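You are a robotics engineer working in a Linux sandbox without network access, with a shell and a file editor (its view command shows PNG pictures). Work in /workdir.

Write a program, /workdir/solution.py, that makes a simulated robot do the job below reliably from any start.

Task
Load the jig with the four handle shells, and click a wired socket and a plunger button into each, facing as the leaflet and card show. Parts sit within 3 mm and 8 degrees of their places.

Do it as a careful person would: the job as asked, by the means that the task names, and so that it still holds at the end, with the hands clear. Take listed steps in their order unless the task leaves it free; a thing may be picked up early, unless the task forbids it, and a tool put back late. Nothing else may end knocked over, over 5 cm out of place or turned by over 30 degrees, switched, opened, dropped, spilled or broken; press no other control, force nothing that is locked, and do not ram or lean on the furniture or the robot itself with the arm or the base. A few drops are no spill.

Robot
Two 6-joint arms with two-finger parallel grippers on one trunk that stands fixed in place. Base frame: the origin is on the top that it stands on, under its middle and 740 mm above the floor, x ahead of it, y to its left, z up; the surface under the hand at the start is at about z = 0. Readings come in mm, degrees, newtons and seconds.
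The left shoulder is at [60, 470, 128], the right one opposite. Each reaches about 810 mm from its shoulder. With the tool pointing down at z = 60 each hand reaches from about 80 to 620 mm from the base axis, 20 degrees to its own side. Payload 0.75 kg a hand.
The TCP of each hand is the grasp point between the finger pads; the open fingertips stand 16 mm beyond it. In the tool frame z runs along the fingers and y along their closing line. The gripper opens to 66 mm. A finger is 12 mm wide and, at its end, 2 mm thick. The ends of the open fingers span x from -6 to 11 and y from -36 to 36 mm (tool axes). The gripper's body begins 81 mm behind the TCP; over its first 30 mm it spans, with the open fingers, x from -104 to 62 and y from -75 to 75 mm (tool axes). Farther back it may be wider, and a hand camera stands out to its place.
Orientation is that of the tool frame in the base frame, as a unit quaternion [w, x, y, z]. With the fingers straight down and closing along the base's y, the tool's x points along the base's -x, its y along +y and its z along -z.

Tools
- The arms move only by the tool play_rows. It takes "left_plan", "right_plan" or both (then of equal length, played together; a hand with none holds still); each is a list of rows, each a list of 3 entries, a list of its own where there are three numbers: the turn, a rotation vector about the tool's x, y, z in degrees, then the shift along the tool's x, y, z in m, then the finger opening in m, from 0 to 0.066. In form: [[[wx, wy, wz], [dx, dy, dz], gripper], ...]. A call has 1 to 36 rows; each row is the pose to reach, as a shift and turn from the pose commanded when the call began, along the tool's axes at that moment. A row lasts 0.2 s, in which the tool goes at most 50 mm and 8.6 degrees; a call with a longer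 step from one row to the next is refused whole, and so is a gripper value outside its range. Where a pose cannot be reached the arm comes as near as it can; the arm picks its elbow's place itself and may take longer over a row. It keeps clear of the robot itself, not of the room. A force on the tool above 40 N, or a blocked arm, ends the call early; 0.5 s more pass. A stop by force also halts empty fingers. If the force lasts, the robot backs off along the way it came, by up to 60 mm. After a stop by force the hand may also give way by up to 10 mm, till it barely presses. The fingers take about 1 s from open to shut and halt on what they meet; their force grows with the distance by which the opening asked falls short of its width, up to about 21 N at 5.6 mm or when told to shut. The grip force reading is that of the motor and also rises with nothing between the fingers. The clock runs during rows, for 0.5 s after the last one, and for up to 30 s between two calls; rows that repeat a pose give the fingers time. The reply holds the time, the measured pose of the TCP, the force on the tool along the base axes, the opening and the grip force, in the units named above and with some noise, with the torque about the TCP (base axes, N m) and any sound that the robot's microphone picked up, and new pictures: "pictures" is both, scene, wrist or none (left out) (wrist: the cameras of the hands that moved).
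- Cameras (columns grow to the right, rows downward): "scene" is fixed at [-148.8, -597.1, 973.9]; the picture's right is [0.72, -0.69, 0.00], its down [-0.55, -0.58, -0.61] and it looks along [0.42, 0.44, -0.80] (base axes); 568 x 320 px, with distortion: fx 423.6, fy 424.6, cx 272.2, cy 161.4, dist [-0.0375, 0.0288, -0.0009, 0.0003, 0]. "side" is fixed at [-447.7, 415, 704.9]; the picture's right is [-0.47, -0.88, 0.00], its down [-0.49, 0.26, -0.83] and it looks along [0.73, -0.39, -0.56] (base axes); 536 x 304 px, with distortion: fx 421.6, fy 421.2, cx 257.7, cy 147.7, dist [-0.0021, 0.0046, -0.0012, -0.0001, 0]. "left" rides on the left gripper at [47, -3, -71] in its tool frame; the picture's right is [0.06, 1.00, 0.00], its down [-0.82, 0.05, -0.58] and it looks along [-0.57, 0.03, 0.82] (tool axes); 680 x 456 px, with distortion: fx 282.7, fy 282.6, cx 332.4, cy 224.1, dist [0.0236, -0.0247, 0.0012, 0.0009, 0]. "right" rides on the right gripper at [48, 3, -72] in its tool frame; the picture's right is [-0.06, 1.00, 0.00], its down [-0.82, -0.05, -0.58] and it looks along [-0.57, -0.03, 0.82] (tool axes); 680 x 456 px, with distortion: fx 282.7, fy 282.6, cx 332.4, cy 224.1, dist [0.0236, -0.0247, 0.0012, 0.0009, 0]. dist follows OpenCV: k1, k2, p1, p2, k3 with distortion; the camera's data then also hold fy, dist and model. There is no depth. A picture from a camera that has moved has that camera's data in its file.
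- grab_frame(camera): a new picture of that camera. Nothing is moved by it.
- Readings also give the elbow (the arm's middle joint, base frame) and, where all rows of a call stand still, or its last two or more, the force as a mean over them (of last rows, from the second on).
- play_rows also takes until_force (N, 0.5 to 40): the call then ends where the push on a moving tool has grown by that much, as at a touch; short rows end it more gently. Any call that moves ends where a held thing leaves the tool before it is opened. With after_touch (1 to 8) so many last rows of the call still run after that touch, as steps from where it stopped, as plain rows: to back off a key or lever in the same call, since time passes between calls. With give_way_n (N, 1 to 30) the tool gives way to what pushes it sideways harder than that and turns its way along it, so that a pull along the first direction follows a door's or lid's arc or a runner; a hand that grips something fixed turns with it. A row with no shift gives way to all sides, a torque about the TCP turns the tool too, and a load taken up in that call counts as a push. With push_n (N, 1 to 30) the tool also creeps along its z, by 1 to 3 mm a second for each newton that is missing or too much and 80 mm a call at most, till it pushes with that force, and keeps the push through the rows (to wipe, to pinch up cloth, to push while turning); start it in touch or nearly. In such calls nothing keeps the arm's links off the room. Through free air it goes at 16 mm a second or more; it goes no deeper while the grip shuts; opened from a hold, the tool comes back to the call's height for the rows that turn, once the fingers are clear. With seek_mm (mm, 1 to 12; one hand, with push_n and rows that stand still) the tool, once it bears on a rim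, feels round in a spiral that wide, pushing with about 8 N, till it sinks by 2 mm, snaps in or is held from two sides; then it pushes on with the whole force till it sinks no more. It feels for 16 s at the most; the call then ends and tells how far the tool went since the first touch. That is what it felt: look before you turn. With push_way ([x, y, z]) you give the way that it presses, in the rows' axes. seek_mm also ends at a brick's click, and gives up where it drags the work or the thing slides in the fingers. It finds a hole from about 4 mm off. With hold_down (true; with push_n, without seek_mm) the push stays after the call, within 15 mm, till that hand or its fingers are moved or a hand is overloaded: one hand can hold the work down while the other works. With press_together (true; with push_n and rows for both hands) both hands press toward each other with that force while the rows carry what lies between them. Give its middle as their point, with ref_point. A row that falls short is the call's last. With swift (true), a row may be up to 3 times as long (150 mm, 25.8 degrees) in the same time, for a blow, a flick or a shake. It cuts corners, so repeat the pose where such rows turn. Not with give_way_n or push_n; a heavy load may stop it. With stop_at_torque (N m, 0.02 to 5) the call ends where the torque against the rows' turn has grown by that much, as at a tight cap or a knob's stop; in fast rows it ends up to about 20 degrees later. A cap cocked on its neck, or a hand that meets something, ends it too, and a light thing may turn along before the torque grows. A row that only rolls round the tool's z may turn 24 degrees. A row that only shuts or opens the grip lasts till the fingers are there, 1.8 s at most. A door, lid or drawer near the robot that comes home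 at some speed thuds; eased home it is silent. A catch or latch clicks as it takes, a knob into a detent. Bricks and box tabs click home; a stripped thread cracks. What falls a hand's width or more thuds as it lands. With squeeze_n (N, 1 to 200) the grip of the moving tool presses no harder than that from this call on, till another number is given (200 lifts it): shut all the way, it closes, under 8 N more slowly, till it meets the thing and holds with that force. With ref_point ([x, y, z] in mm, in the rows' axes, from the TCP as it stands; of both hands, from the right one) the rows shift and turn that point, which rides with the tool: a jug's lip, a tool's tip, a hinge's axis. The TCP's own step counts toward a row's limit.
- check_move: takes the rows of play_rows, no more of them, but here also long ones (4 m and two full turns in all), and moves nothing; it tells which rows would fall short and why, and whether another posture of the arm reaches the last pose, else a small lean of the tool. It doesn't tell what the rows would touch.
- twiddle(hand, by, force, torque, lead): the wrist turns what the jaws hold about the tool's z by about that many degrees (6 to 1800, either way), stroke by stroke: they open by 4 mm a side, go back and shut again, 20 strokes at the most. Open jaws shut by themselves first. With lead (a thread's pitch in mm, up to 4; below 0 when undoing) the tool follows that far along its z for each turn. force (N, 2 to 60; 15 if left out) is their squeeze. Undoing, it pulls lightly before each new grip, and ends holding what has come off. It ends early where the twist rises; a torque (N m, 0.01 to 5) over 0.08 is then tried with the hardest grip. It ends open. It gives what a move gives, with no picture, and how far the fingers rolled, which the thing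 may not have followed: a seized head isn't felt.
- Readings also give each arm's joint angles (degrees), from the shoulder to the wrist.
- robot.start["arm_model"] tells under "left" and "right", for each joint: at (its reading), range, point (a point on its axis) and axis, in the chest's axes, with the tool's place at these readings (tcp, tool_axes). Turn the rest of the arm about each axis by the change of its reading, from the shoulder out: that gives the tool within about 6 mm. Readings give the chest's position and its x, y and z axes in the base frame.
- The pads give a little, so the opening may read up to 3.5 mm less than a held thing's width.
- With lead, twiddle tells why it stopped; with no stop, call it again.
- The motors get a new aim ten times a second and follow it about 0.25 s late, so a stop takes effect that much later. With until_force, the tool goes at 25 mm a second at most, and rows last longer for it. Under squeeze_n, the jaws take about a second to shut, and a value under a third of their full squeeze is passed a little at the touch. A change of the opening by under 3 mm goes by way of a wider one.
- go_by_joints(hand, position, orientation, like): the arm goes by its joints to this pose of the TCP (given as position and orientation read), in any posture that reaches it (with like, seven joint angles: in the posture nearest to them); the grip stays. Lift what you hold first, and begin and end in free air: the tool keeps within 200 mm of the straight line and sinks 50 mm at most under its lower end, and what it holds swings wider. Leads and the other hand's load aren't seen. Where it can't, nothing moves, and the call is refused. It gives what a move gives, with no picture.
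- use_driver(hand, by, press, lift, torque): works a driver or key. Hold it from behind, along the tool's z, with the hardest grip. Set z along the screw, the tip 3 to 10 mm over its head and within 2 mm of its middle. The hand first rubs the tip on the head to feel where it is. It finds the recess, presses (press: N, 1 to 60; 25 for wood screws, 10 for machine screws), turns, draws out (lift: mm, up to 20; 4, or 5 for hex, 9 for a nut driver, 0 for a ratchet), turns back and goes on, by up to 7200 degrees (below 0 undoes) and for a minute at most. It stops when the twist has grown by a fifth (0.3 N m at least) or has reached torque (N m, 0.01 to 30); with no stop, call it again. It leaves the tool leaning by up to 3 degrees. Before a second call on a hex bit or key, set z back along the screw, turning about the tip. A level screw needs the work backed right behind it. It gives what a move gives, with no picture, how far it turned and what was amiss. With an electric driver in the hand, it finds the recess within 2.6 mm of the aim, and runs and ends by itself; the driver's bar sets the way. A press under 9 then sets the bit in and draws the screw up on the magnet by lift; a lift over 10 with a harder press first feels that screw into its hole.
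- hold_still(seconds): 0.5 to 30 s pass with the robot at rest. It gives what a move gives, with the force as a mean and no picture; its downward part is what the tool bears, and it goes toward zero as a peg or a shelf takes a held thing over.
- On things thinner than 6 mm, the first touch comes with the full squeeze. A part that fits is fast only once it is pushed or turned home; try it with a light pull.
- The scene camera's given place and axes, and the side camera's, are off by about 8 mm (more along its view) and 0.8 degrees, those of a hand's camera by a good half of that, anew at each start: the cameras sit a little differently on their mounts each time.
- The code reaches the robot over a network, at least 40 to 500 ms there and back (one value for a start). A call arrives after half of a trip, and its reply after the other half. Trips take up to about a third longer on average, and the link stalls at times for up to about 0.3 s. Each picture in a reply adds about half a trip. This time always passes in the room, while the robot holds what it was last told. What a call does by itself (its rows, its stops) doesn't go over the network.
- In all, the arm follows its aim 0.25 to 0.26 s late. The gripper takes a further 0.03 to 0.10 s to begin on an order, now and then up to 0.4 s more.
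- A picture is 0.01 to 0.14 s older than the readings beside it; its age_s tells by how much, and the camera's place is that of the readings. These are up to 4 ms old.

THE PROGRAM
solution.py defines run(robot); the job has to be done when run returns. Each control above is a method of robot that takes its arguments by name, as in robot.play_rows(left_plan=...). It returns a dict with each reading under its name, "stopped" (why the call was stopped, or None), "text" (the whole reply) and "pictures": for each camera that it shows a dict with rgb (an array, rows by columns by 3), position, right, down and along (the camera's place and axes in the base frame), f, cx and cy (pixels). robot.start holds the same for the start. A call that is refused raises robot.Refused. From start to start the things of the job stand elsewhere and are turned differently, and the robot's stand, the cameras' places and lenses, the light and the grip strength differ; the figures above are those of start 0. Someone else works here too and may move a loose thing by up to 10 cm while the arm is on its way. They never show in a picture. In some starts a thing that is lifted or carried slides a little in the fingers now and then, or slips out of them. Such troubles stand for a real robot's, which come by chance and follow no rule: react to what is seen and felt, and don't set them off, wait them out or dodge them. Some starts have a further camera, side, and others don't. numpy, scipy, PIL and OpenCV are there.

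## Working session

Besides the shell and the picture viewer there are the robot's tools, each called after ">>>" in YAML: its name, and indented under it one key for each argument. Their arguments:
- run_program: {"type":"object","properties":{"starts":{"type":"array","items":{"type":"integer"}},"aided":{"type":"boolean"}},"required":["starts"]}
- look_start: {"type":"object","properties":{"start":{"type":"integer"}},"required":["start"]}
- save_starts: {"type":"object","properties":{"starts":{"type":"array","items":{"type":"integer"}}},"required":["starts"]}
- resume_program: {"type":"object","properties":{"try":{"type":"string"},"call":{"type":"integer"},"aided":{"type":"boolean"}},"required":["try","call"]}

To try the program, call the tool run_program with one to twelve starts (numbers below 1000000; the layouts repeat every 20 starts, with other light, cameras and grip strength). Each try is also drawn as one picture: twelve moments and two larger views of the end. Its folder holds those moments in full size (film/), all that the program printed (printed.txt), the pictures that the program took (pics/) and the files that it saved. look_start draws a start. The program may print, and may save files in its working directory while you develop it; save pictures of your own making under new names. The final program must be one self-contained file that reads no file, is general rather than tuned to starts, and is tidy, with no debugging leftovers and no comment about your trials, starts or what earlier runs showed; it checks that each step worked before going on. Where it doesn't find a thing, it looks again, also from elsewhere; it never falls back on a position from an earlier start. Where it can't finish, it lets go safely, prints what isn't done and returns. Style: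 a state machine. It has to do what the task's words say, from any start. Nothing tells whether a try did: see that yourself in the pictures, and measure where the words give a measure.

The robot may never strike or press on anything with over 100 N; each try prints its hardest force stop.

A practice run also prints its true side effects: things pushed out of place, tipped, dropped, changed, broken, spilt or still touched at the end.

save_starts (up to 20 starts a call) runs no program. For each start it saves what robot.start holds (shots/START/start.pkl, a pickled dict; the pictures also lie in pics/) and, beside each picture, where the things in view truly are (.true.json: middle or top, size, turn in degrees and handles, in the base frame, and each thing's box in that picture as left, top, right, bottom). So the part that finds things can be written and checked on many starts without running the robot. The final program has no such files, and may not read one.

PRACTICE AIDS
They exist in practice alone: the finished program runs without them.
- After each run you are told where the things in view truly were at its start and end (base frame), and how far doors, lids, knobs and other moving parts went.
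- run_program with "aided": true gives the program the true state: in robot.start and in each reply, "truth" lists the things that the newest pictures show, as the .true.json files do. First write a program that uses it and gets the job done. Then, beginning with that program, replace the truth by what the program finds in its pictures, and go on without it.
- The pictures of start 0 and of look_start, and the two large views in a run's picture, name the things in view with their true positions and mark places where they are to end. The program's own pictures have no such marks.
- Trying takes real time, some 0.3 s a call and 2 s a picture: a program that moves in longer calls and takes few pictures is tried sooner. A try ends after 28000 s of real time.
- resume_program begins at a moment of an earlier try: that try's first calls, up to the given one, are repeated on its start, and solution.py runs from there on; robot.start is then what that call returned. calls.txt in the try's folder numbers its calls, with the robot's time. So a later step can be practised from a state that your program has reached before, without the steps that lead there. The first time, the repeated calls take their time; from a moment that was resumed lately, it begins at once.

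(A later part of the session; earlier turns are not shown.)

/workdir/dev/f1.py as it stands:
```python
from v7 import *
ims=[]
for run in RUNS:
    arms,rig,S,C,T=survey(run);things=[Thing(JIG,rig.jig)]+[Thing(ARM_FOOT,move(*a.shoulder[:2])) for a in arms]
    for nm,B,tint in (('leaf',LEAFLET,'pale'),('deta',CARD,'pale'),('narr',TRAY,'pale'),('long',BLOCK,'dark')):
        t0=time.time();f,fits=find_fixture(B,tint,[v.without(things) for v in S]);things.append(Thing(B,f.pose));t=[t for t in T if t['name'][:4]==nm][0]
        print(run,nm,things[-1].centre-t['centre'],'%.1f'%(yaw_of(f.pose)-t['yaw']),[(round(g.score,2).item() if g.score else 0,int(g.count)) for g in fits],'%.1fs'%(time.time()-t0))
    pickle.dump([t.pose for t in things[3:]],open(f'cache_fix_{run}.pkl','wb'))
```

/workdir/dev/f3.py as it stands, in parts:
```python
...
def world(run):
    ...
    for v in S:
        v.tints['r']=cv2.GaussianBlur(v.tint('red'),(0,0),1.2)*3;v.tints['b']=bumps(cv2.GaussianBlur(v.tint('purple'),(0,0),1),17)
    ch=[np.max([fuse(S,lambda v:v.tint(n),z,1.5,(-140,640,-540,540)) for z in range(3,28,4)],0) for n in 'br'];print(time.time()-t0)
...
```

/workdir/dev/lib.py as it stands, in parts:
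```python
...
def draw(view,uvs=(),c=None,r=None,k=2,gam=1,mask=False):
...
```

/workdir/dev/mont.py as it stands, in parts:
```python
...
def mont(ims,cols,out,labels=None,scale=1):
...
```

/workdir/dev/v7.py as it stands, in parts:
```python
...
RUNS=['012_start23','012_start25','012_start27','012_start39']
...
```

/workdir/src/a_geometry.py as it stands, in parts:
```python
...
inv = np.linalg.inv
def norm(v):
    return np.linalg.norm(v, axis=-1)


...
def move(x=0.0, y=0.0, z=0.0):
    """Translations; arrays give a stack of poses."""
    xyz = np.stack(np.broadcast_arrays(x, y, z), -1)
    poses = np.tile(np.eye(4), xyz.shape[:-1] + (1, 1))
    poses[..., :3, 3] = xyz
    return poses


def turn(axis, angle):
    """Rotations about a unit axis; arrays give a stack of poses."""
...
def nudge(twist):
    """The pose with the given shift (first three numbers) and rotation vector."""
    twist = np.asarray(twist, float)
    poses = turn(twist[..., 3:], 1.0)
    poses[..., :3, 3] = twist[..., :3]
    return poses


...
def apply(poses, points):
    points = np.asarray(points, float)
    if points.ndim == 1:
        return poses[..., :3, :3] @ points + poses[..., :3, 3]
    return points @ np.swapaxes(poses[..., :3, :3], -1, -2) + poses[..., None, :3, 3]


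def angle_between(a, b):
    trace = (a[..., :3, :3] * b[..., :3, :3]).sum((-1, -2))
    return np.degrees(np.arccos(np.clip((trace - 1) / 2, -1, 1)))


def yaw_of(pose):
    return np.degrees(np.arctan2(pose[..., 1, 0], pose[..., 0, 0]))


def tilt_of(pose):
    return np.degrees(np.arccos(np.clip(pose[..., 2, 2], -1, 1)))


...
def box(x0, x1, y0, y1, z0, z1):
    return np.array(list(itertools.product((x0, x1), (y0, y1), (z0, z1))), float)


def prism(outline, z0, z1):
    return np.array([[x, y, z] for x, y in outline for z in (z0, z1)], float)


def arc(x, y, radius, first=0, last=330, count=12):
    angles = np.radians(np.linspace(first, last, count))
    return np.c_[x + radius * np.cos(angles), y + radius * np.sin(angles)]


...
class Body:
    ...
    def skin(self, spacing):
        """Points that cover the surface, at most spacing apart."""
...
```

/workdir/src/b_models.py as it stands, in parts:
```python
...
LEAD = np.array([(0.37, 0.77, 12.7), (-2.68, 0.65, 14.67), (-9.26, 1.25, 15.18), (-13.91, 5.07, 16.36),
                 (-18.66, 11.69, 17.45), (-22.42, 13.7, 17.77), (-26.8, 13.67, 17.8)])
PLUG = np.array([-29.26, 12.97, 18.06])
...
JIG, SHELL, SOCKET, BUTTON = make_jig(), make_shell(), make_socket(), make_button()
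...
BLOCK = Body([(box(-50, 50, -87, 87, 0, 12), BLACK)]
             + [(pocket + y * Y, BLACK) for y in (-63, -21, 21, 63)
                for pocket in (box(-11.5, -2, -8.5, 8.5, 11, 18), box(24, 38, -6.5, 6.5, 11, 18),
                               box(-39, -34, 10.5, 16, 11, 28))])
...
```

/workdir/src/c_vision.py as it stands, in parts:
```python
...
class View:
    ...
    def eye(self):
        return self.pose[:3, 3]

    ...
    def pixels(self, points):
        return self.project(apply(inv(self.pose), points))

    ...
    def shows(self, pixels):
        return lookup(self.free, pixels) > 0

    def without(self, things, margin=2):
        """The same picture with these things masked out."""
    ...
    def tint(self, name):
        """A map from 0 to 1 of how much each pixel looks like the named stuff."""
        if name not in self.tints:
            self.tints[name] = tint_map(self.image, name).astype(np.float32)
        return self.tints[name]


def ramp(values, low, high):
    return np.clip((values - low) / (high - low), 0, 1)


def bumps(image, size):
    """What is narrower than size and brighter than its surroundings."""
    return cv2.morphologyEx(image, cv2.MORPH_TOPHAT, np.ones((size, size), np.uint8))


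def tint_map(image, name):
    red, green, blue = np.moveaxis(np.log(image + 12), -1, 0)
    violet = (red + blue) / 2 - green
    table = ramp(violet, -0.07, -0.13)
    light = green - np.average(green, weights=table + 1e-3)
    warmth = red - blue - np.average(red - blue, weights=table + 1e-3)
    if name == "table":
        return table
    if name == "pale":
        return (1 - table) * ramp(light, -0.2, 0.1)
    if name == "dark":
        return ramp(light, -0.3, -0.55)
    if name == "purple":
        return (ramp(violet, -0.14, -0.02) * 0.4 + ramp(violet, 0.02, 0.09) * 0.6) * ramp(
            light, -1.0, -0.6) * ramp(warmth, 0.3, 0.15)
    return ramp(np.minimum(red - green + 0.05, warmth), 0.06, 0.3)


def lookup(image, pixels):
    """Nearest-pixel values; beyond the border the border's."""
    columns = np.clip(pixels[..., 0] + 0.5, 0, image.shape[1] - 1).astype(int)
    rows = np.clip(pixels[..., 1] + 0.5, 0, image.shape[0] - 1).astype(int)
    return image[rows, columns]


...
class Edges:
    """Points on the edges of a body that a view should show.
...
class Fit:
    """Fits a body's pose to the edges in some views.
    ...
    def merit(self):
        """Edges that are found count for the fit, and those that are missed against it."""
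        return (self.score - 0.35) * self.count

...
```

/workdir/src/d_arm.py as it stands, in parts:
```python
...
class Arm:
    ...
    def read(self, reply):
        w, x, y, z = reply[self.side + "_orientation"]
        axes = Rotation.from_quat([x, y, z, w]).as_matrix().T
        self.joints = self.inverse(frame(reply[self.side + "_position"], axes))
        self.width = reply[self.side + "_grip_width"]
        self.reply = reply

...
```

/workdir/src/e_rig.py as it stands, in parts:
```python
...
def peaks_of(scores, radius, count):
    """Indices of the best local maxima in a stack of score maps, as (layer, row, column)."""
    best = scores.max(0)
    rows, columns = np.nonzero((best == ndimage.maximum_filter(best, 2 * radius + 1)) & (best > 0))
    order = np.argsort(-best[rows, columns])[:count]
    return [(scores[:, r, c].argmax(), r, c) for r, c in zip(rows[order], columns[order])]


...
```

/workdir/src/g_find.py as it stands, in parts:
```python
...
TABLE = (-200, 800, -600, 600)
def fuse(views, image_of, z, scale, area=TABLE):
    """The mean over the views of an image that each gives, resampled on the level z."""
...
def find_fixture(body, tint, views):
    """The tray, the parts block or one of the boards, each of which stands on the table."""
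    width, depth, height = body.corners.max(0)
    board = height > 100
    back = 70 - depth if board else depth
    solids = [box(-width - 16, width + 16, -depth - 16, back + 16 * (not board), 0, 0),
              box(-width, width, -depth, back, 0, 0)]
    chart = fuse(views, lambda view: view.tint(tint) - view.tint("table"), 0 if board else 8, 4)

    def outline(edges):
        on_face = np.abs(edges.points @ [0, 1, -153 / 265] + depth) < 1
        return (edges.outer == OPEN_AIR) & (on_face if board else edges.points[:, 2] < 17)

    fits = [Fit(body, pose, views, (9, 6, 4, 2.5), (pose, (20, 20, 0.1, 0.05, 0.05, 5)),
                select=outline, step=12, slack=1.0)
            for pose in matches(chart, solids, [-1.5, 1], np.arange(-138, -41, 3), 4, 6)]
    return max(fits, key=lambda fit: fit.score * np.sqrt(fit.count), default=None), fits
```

View /workdir/v/m.png

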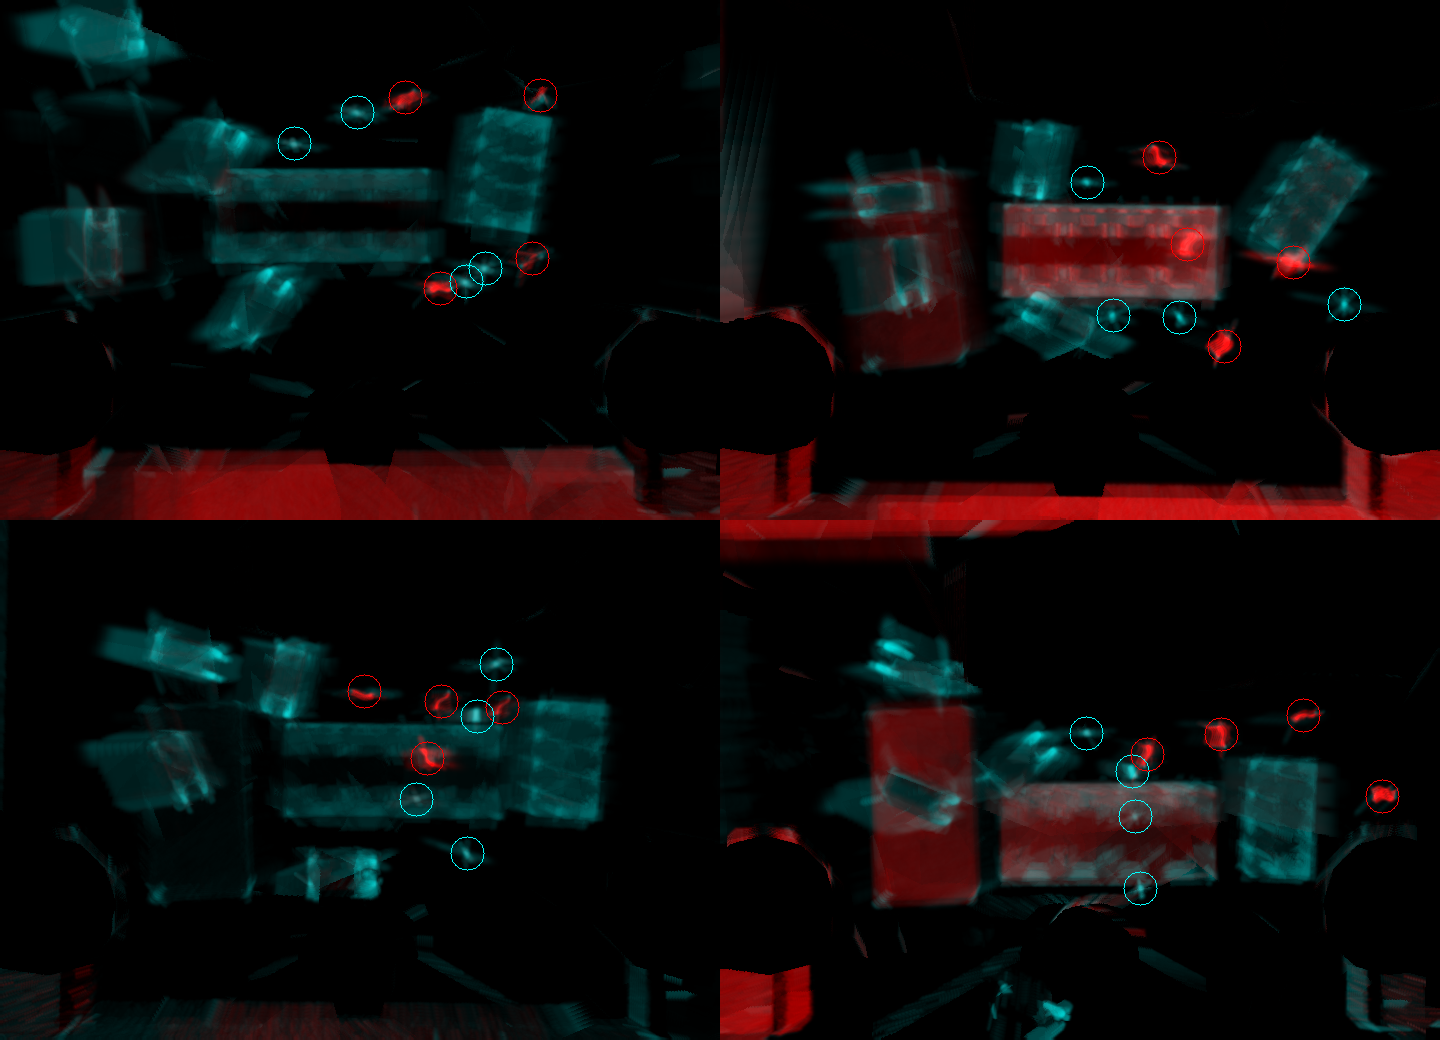

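```bash
cd /workdir/dev; cat > f4.py <<'E'
from f3 import *
ims=[]
for run,sel in ((RUNS[2],lambda t:t['name'][0]=='p' and t['centre'][2]>15),(RUNS[3],lambda t:t['name'][0]=='p' and t['centre'][2]>15),(RUNS[0],lambda t:t['name'][0]=='p' and t['centre'][0]==421),(RUNS[0],lambda t:t['name'][0]=='w' and t['tilt']>100)):
    arms,rig,S,C,T,fx,tall=world(run);t=[t for t in T if sel(t)][0]
    W=[v for v in S+C if v.shows(v.pixels(t['c']))];W=sorted(W,key=lambda v:norm(v.eye-t['c']))[:10]
    a=[draw(v,c=v.pixels(t['c']),r=20,k=4) for v in W];b=[]
    for v in W:
        u=copy.copy(v);r,g,bl=np.moveaxis(v.image,-1,0);d=((r+bl)/2-g) if t['name'][0]=='p' else r-np.maximum(g,bl)
        u.rgb=np.dstack([(128+d*5).clip(0,255).astype(np.uint8)]*3);b.append(draw(u,c=v.pixels(t['c']),r=20,k=4))
    pad=[np.zeros_like(a[0])]*(10-len(a));ims+=a+pad+b+pad
mont(ims,10,OUT)
E
python f4.py
```

```text
(no output)
```

View /workdir/v/m.png

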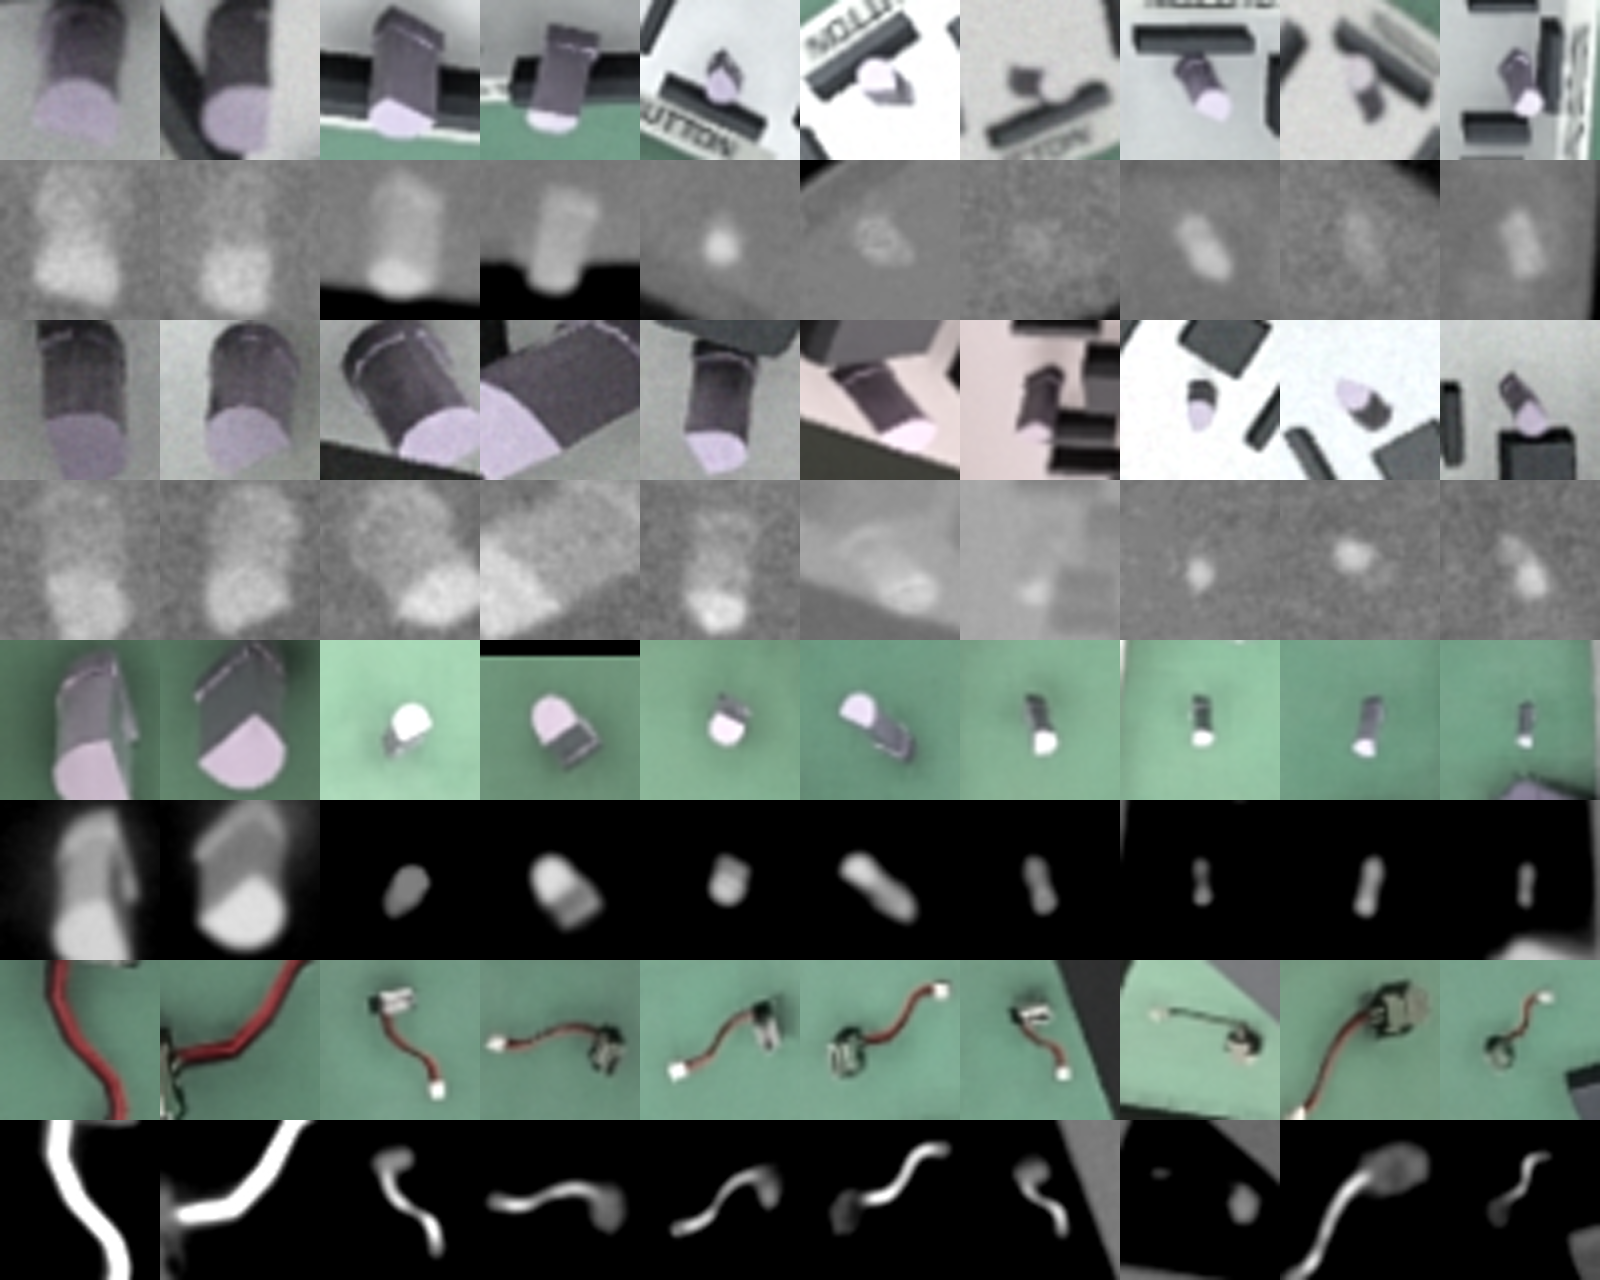

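```bash
cd /workdir; python - <<'E'
p='src/c_vision.py';s=open(p).read()
a=s.index("def tint_map");b=s.index("def lookup")
s=s[:a]+'''def tint_map(image, name):
    red, green, blue = np.moveaxis(image, -1, 0)
    violet = cv2.GaussianBlur((red + blue) / 2 - green, (0, 0), 0.7)
    if name == "red":
        return ramp(bumps(np.maximum(red - np.maximum(green, blue), -4), 13), 5, 25)
    if name == "purple":
        return ramp(violet / (green + 30), -0.1, 0.0) * 0.3 + ramp(violet / (green + 30), 0.02, 0.08) * 0.7
    if name in ("speck", "spot"):
        return ramp(bumps(np.maximum(violet, -10), 21 if name == "speck" else 61), 3, 18)
    table = ramp(violet / (green + 12), -0.06, -0.12)
    light = green / np.average(green, weights=table + 1e-3)
    return {"table": table, "pale": (1 - table) * ramp(light, 0.8, 1.1), "dark": ramp(light, 0.72, 0.55),
            "black": ramp(light, 0.5, 0.25)}[name]


'''+s[b:]
open(p,'w').write(s)
p='dev/f3.py';s=open(p).read()
s=s.replace("v.tints['r']=cv2.GaussianBlur(v.tint('red'),(0,0),1.2)*3;v.tints['b']=bumps(cv2.GaussianBlur(v.tint('purple'),(0,0),1),17)","v.tints['r']=cv2.GaussianBlur(v.tint('red'),(0,0),1.2)*2;v.tints['b']=v.tint('speck')")
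open(p,'w').write(s)
E
cd dev; python f3.py
```

```text
1.4844615459442139
1.3666815757751465
1.211670160293579
1.0850746631622314
```

View /workdir/v/m.png

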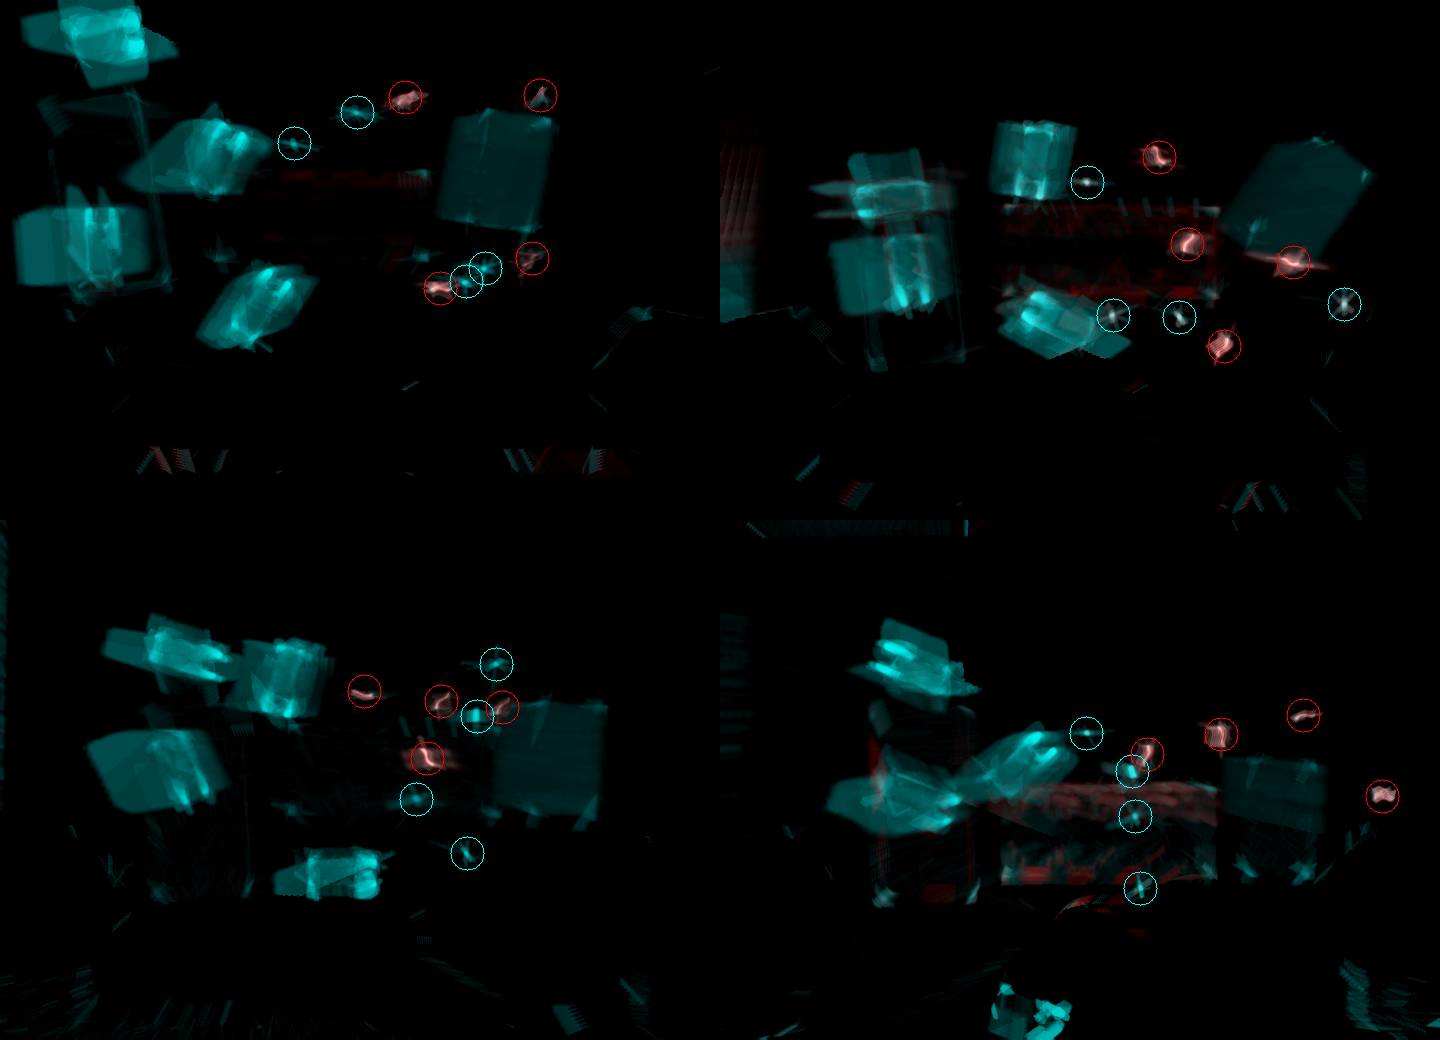

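```bash
cd /workdir; python - <<'E'
p='src/g_find.py';s=open(p).read()
s=s.replace("default=None), fits","default=None)")
s+='''

class Kind:
    """What a sort of part looks like. marks are (tint, points, weight), the leading tint first."""

    name = body = marks = attitudes = None
    twins = [np.eye(4)]
    blur, step, likely = 2.0, 2.5, 0.3

    @staticmethod
    def select(edges):
        return edges.weights > 0

    def likeness(self, poses, views):
        """How well the pictures have the part's colours where each pose would put them."""
        result = 0
        for tint, points, weight in self.marks:
            placed, total, count = apply(poses, points), 0, 0.3
            for view in views:
                pixels = view.pixels(placed)
                shown = view.shows(pixels)
                total = total + (lookup(view.tint(tint), pixels) * shown).mean(-1)
                count = count + shown.mean(-1)
            result = result + weight * total / count
        return result

    def hints(self, views, area=TABLE, count=12):
        """Points at which the pictures agree best on a patch of the part's leading tint."""
        scale, levels = self.blur * 0.75, np.arange(3, 45, 2 * self.blur)
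        charts = [fuse(views, lambda view: view.tint(self.marks[0][0]), z, scale, area) for z in levels]
        scores = np.array([cv2.GaussianBlur(c, (0, 0), 1.3) - cv2.GaussianBlur(c, (0, 0), 5) for c in charts])
        return [np.array([area[0] + row * scale, area[2] + column * scale, levels[layer]])
                for layer, row, column in peaks_of(scores, 4, count)]

    def climb(self, hint, views):
        """Poses near a hint, climbed at random toward the best likeness."""
        random = np.random.default_rng(0)
        points = self.marks[0][1]
        middle, size = move(*points.mean(0)), points.std(0).max()
        attitudes = np.resize(self.attitudes, (4000, 4, 4))
        poses = move(*(hint + random.normal(size=(4000, 3)) * size * 0.45).T) @ attitudes
        scores = self.likeness(poses @ inv(middle), views)
        for keep, spread in ((150, 1), (80, 0.7), (50, 0.5), (40, 0.35), (30, 0.25), (20, 0.15), (12, 0.1)):
            poses = poses[np.argsort(-scores)[:keep]]
            steps = random.normal(size=(keep, 40, 6)) * spread * np.repeat([size * 0.3, 14], 3)
            steps[:, 0] = 0
            trials = poses[:, None] @ nudge(steps)
            scores = self.likeness(trials @ inv(middle), views)
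            poses, scores = trials[np.arange(keep), scores.argmax(1)], scores.max(1)
        distinct = []
        for pose in poses[np.argsort(-scores)]:
            if all(angle_between(pose, other) > 12 for other in distinct):
                distinct.append(pose)
        return np.array(distinct) @ inv(middle)

    def fit(self, pose, views, screens=(), spreads=(3, 3, 3, 10, 10, 10), reaches=(4, 2.5, 1.5)):
        return Fit(self.body, pose, views, reaches, (pose, spreads), screens, self.select, self.step)

    def identify(self, hint, views, screens=()):
        """The best fit of the part near a hint."""
        views = sorted((view for view in views if view.shows(view.pixels(hint))),
                       key=lambda view: norm(view.eye - hint))[:5]
        if not views:
            return None
        seeds = [pose @ twin for pose in self.climb(hint, views) for twin in self.twins]
        fits = [self.fit(seed, views, screens) for seed in seeds[:max(len(self.twins), 6)]]
        best = max(fits, key=Fit.merit)
        best = self.fit(best.pose, views, screens)
        best.likeness = self.likeness(best.pose, views)
        best.fits = fits
        return best


class Shell(Kind):
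    name, body = "handle shell", SHELL
    marks = [("purple", SHELL.skin(16.0)[::4] * [0.98, 0.96, 0.96], 1.0)]
    attitudes = turn(Z, np.arange(0, 360, 6))
    twins = turn(Z, [0, 180])
    blur, step = 10.0, 5.0

    @staticmethod
    def select(edges):
        return (edges.outward[:, 2] > 0.5) & (edges.points[:, 2] > 4)


class Socket(Kind):
    name, body = "wired socket", SOCKET
    marks = [("red", np.vstack([LEAD[1:], (LEAD[1:] + LEAD[:-1]) / 2]), 0.6),
             ("black", box(-2, 2, -5.5, 5.5, 5, 9.5), 0.25), ("pale", PLUG + 0.8 * np.eye(3), 0.15)]
    attitudes = nudge(np.c_[np.zeros((4000, 3)), Rotation.random(4000, 0).as_rotvec(degrees=True)])


class Button(Kind):
    name, body = "plunger button", BUTTON
    marks = [("spot", np.vstack([prism(arc(0, 0, 3.7, 0, 300, 6), *ends) for ends in ((1, 18), (7, 13))]), 1.0)]
    attitudes = np.concatenate([turn(Z, np.arange(0, 360, 10)) @ turn(X, tip) for tip in (0, 90)])
    twins = np.concatenate([end @ turn(Z, np.arange(0, 360, 45))
                            for end in (np.eye(4), move(z=19.15) @ turn(X, 180))])
'''
open(p,'w').write(s)
E
cd dev; sed -i 's/f,fits=find/f=find/; s/,\[(round(g.score.*in fits\]/,f.score/' f1.py; cat > f5.py <<'E'
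from f3 import *
K={'h':Shell(),'w':Socket(),'p':Button()}
def err(k,f,t):
    c=apply(f.pose,k.body.centre);return '%s dy%4.0f tilt %3.0f/%3d score %.2f n%4d like %.2f'%(c-t['c'],(yaw_of(f.pose)-t['y']+180)%360-180,tilt_of(f.pose),t['tilt'],f.score,f.count,f.likeness)
if __name__=='__main__':
  for run in RUNS:
    arms,rig,S,C,T,fx,tall=world(run);print(run)
    for a,b in zip(C,C[1:]):
        if a.tag is b.tag:
            t=a.tag;k=K[t['name'][0]];t0=time.time();W=[a.without(tall),b.without(tall)];c=t['c']
            hs=k.hints(W,(c[0]-30,c[0]+30,c[1]-30,c[1]+30),1);f=k.identify(hs[0],W,[(JIG,rig.jig),(BLOCK,fx[3].pose)])
            print('  ',t['name'][:4],err(k,f,t),'%.1fs'%(time.time()-t0),[round(g.merit()) for g in f.fits])
E
python f5.py
```

```text
012_start23
   hand [ -3.46  11.36 -19.54] dy  14 tilt  73/ 10 score 0.30 n  75 like 0.85 0.2s [-4, -27, -53, -41, -56, -69]
   plun [ 0.15 -1.41  2.95] dy  89 tilt 150/  0 score 0.28 n 108 like 0.54 0.2s [-13, -15, -19, -26, -16, -22, -22, -29, -11, -14, -16, -9, -8, -27, -22, -18]
   plun [ 0.77 -1.02  3.7 ] dy-174 tilt 146/  0 score 0.24 n 105 like 0.54 0.2s [-19, -14, -18, -25, -25, -25, -27, -18, -20, -17, -21, -13, -15, -16, -22, -20]
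   wire [-1.11  0.66 -0.43] dy   0 tilt 153/157 score 0.57 n 348 like 0.66 0.2s [78, -13, -34, -29, -23, -33]
   wire [ 0.51 -4.76  6.62] dy 147 tilt 118/ 90 score 0.42 n  92 like 0.40 0.2s [7, -32, 6, 6, -5, 1]
012_start25
   plun [-1.68  2.1   0.19] dy 119 tilt   6/  0 score 0.40 n 140 like 0.60 0.2s [3, -16, -19, -16, -16, -6, 1, -17, -22, -10, -14, -21, -11, -16, -3, -9]
   plun [-0.98  0.15 -0.2 ] dy   1 tilt   0/  0 score 0.63 n 163 like 0.60 0.2s [1, -15, 33, 9, -12, -5, -2, -2, -14, 4, 1, -5, -3, -16, -8, -8]
   wire [-1.27  0.2  -0.66] dy  -0 tilt  29/ 29 score 0.72 n 343 like 0.77 0.2s [127, 126, 119, -18, -5, -37]
   wire [ -2.14 -14.28  -1.2 ] dy-176 tilt  77/ 50 score 0.32 n 125 like 0.38 0.2s [-42, -24, -35, -23, -4, -49]
012_start27
   wire [-0.84  0.56  1.07] dy   3 tilt  96/ 65 score 0.26 n 313 like 0.56 0.2s [-36, -45, -36, -34, -50, -53]
   plun [-2.45 -2.26  0.13] dy  -1 tilt  33/  0 score 0.26 n  95 like 0.48 0.2s [-10, -13, -14, -17, -18, -12, -7, -18, -19, -22, -19, -17, -11, -15, -11, -14]
   wire [-0.18 -0.53 -1.98] dy  -0 tilt  12/ 12 score 0.67 n 357 like 0.76 0.2s [91, -7, 54, -26, -14, 0]
   plun [ 0.43  0.34 -1.63] dy   0 tilt   1/  0 score 0.65 n 154 like 0.61 0.2s [8, 5, -2, 11, 45, 12, -3, -3, 12, 4, -3, -4, 0, -11, -9, 2]
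   plun [ 0.79  0.6  -4.22] dy-151 tilt  71/ 91 score 0.45 n 122 like 0.80 0.2s [-3, -21, -11, -18, -6, -10, -7, 11, -2, -24, -2, 3, -11, 0, -3, -5]
012_start39
   hand [-25.61   2.55 -14.28] dy  81 tilt  66/  8 score 0.36 n 138 like 0.85 0.2s [-5, -8, -11, -17, -34, -55]
   plun [-0.26 -0.84 -1.5 ] dy   0 tilt  91/ 91 score 0.73 n 153 like 0.76 0.2s [30, 38, 18, 0, 58, 25, 23, 35, 16, -7, 4, 18, 18, 17, 17, 12]
   plun [-0.94 -0.97 -0.13] dy -12 tilt   6/  0 score 0.33 n 159 like 0.52 0.2s [-15, -3, -8, -3, -14, -17, -15, -11, -14, -9, -12, -11, -22, -16, -16, -13]
   plun [-2.36 -2.62  2.88] dy -50 tilt  31/  0 score 0.28 n 105 like 0.52 0.2s [-15, -14, -16, -22, -17, -3, -6, -10, -12, -16, -16, -14, -9, -16, -10, -6]
   wire [-0.63  3.55 -3.23] dy -21 tilt  41/ 29 score 0.23 n 314 like 0.40 0.2s [-39, -56, -45, -49, -46, -39]
```

```bash
cd /workdir/dev; cat > f6.py <<'E'
from f5 import *
ims=[]
for run in RUNS:
    arms,rig,S,C,T,fx,tall=world(run)
    for a,b in zip(C,C[1:]):
        if a.tag is b.tag and a.tag['name'][0]==sys.argv[1]:
            t=a.tag;k=K[t['name'][0]];W=[a.without(tall),b.without(tall)];c=t['c']
            hs=k.hints(W,(c[0]-30,c[0]+30,c[1]-30,c[1]+30),1);f=k.identify(hs[0],W,[(JIG,rig.jig),(BLOCK,fx[3].pose)])
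            for v in W:
                r={'h':120,'w':50,'p':33}[sys.argv[1]];ims.append(draw(v,[Edges(k.body,f.pose,v,step=3).pixels,v.pixels(hs[0])],c=v.pixels(c),r=r,k=100/r))
                u=copy.copy(v);u.rgb=np.dstack([(v.tint(k.marks[0][0])*255).astype(np.uint8)]*3);ims.append(draw(u,c=v.pixels(c),r=r,k=100/r,mask=True))
mont(ims,8,OUT)
E
python f6.py p; cp ../v/m.png ../v/p.png; python f6.py w; python -c "
import cv2,numpy as np
cv2.imwrite('../v/m.png',np.vstack([cv2.imread('../v/p.png'),cv2.imread('../v/m.png')]))"
```

```text
(no output)
```

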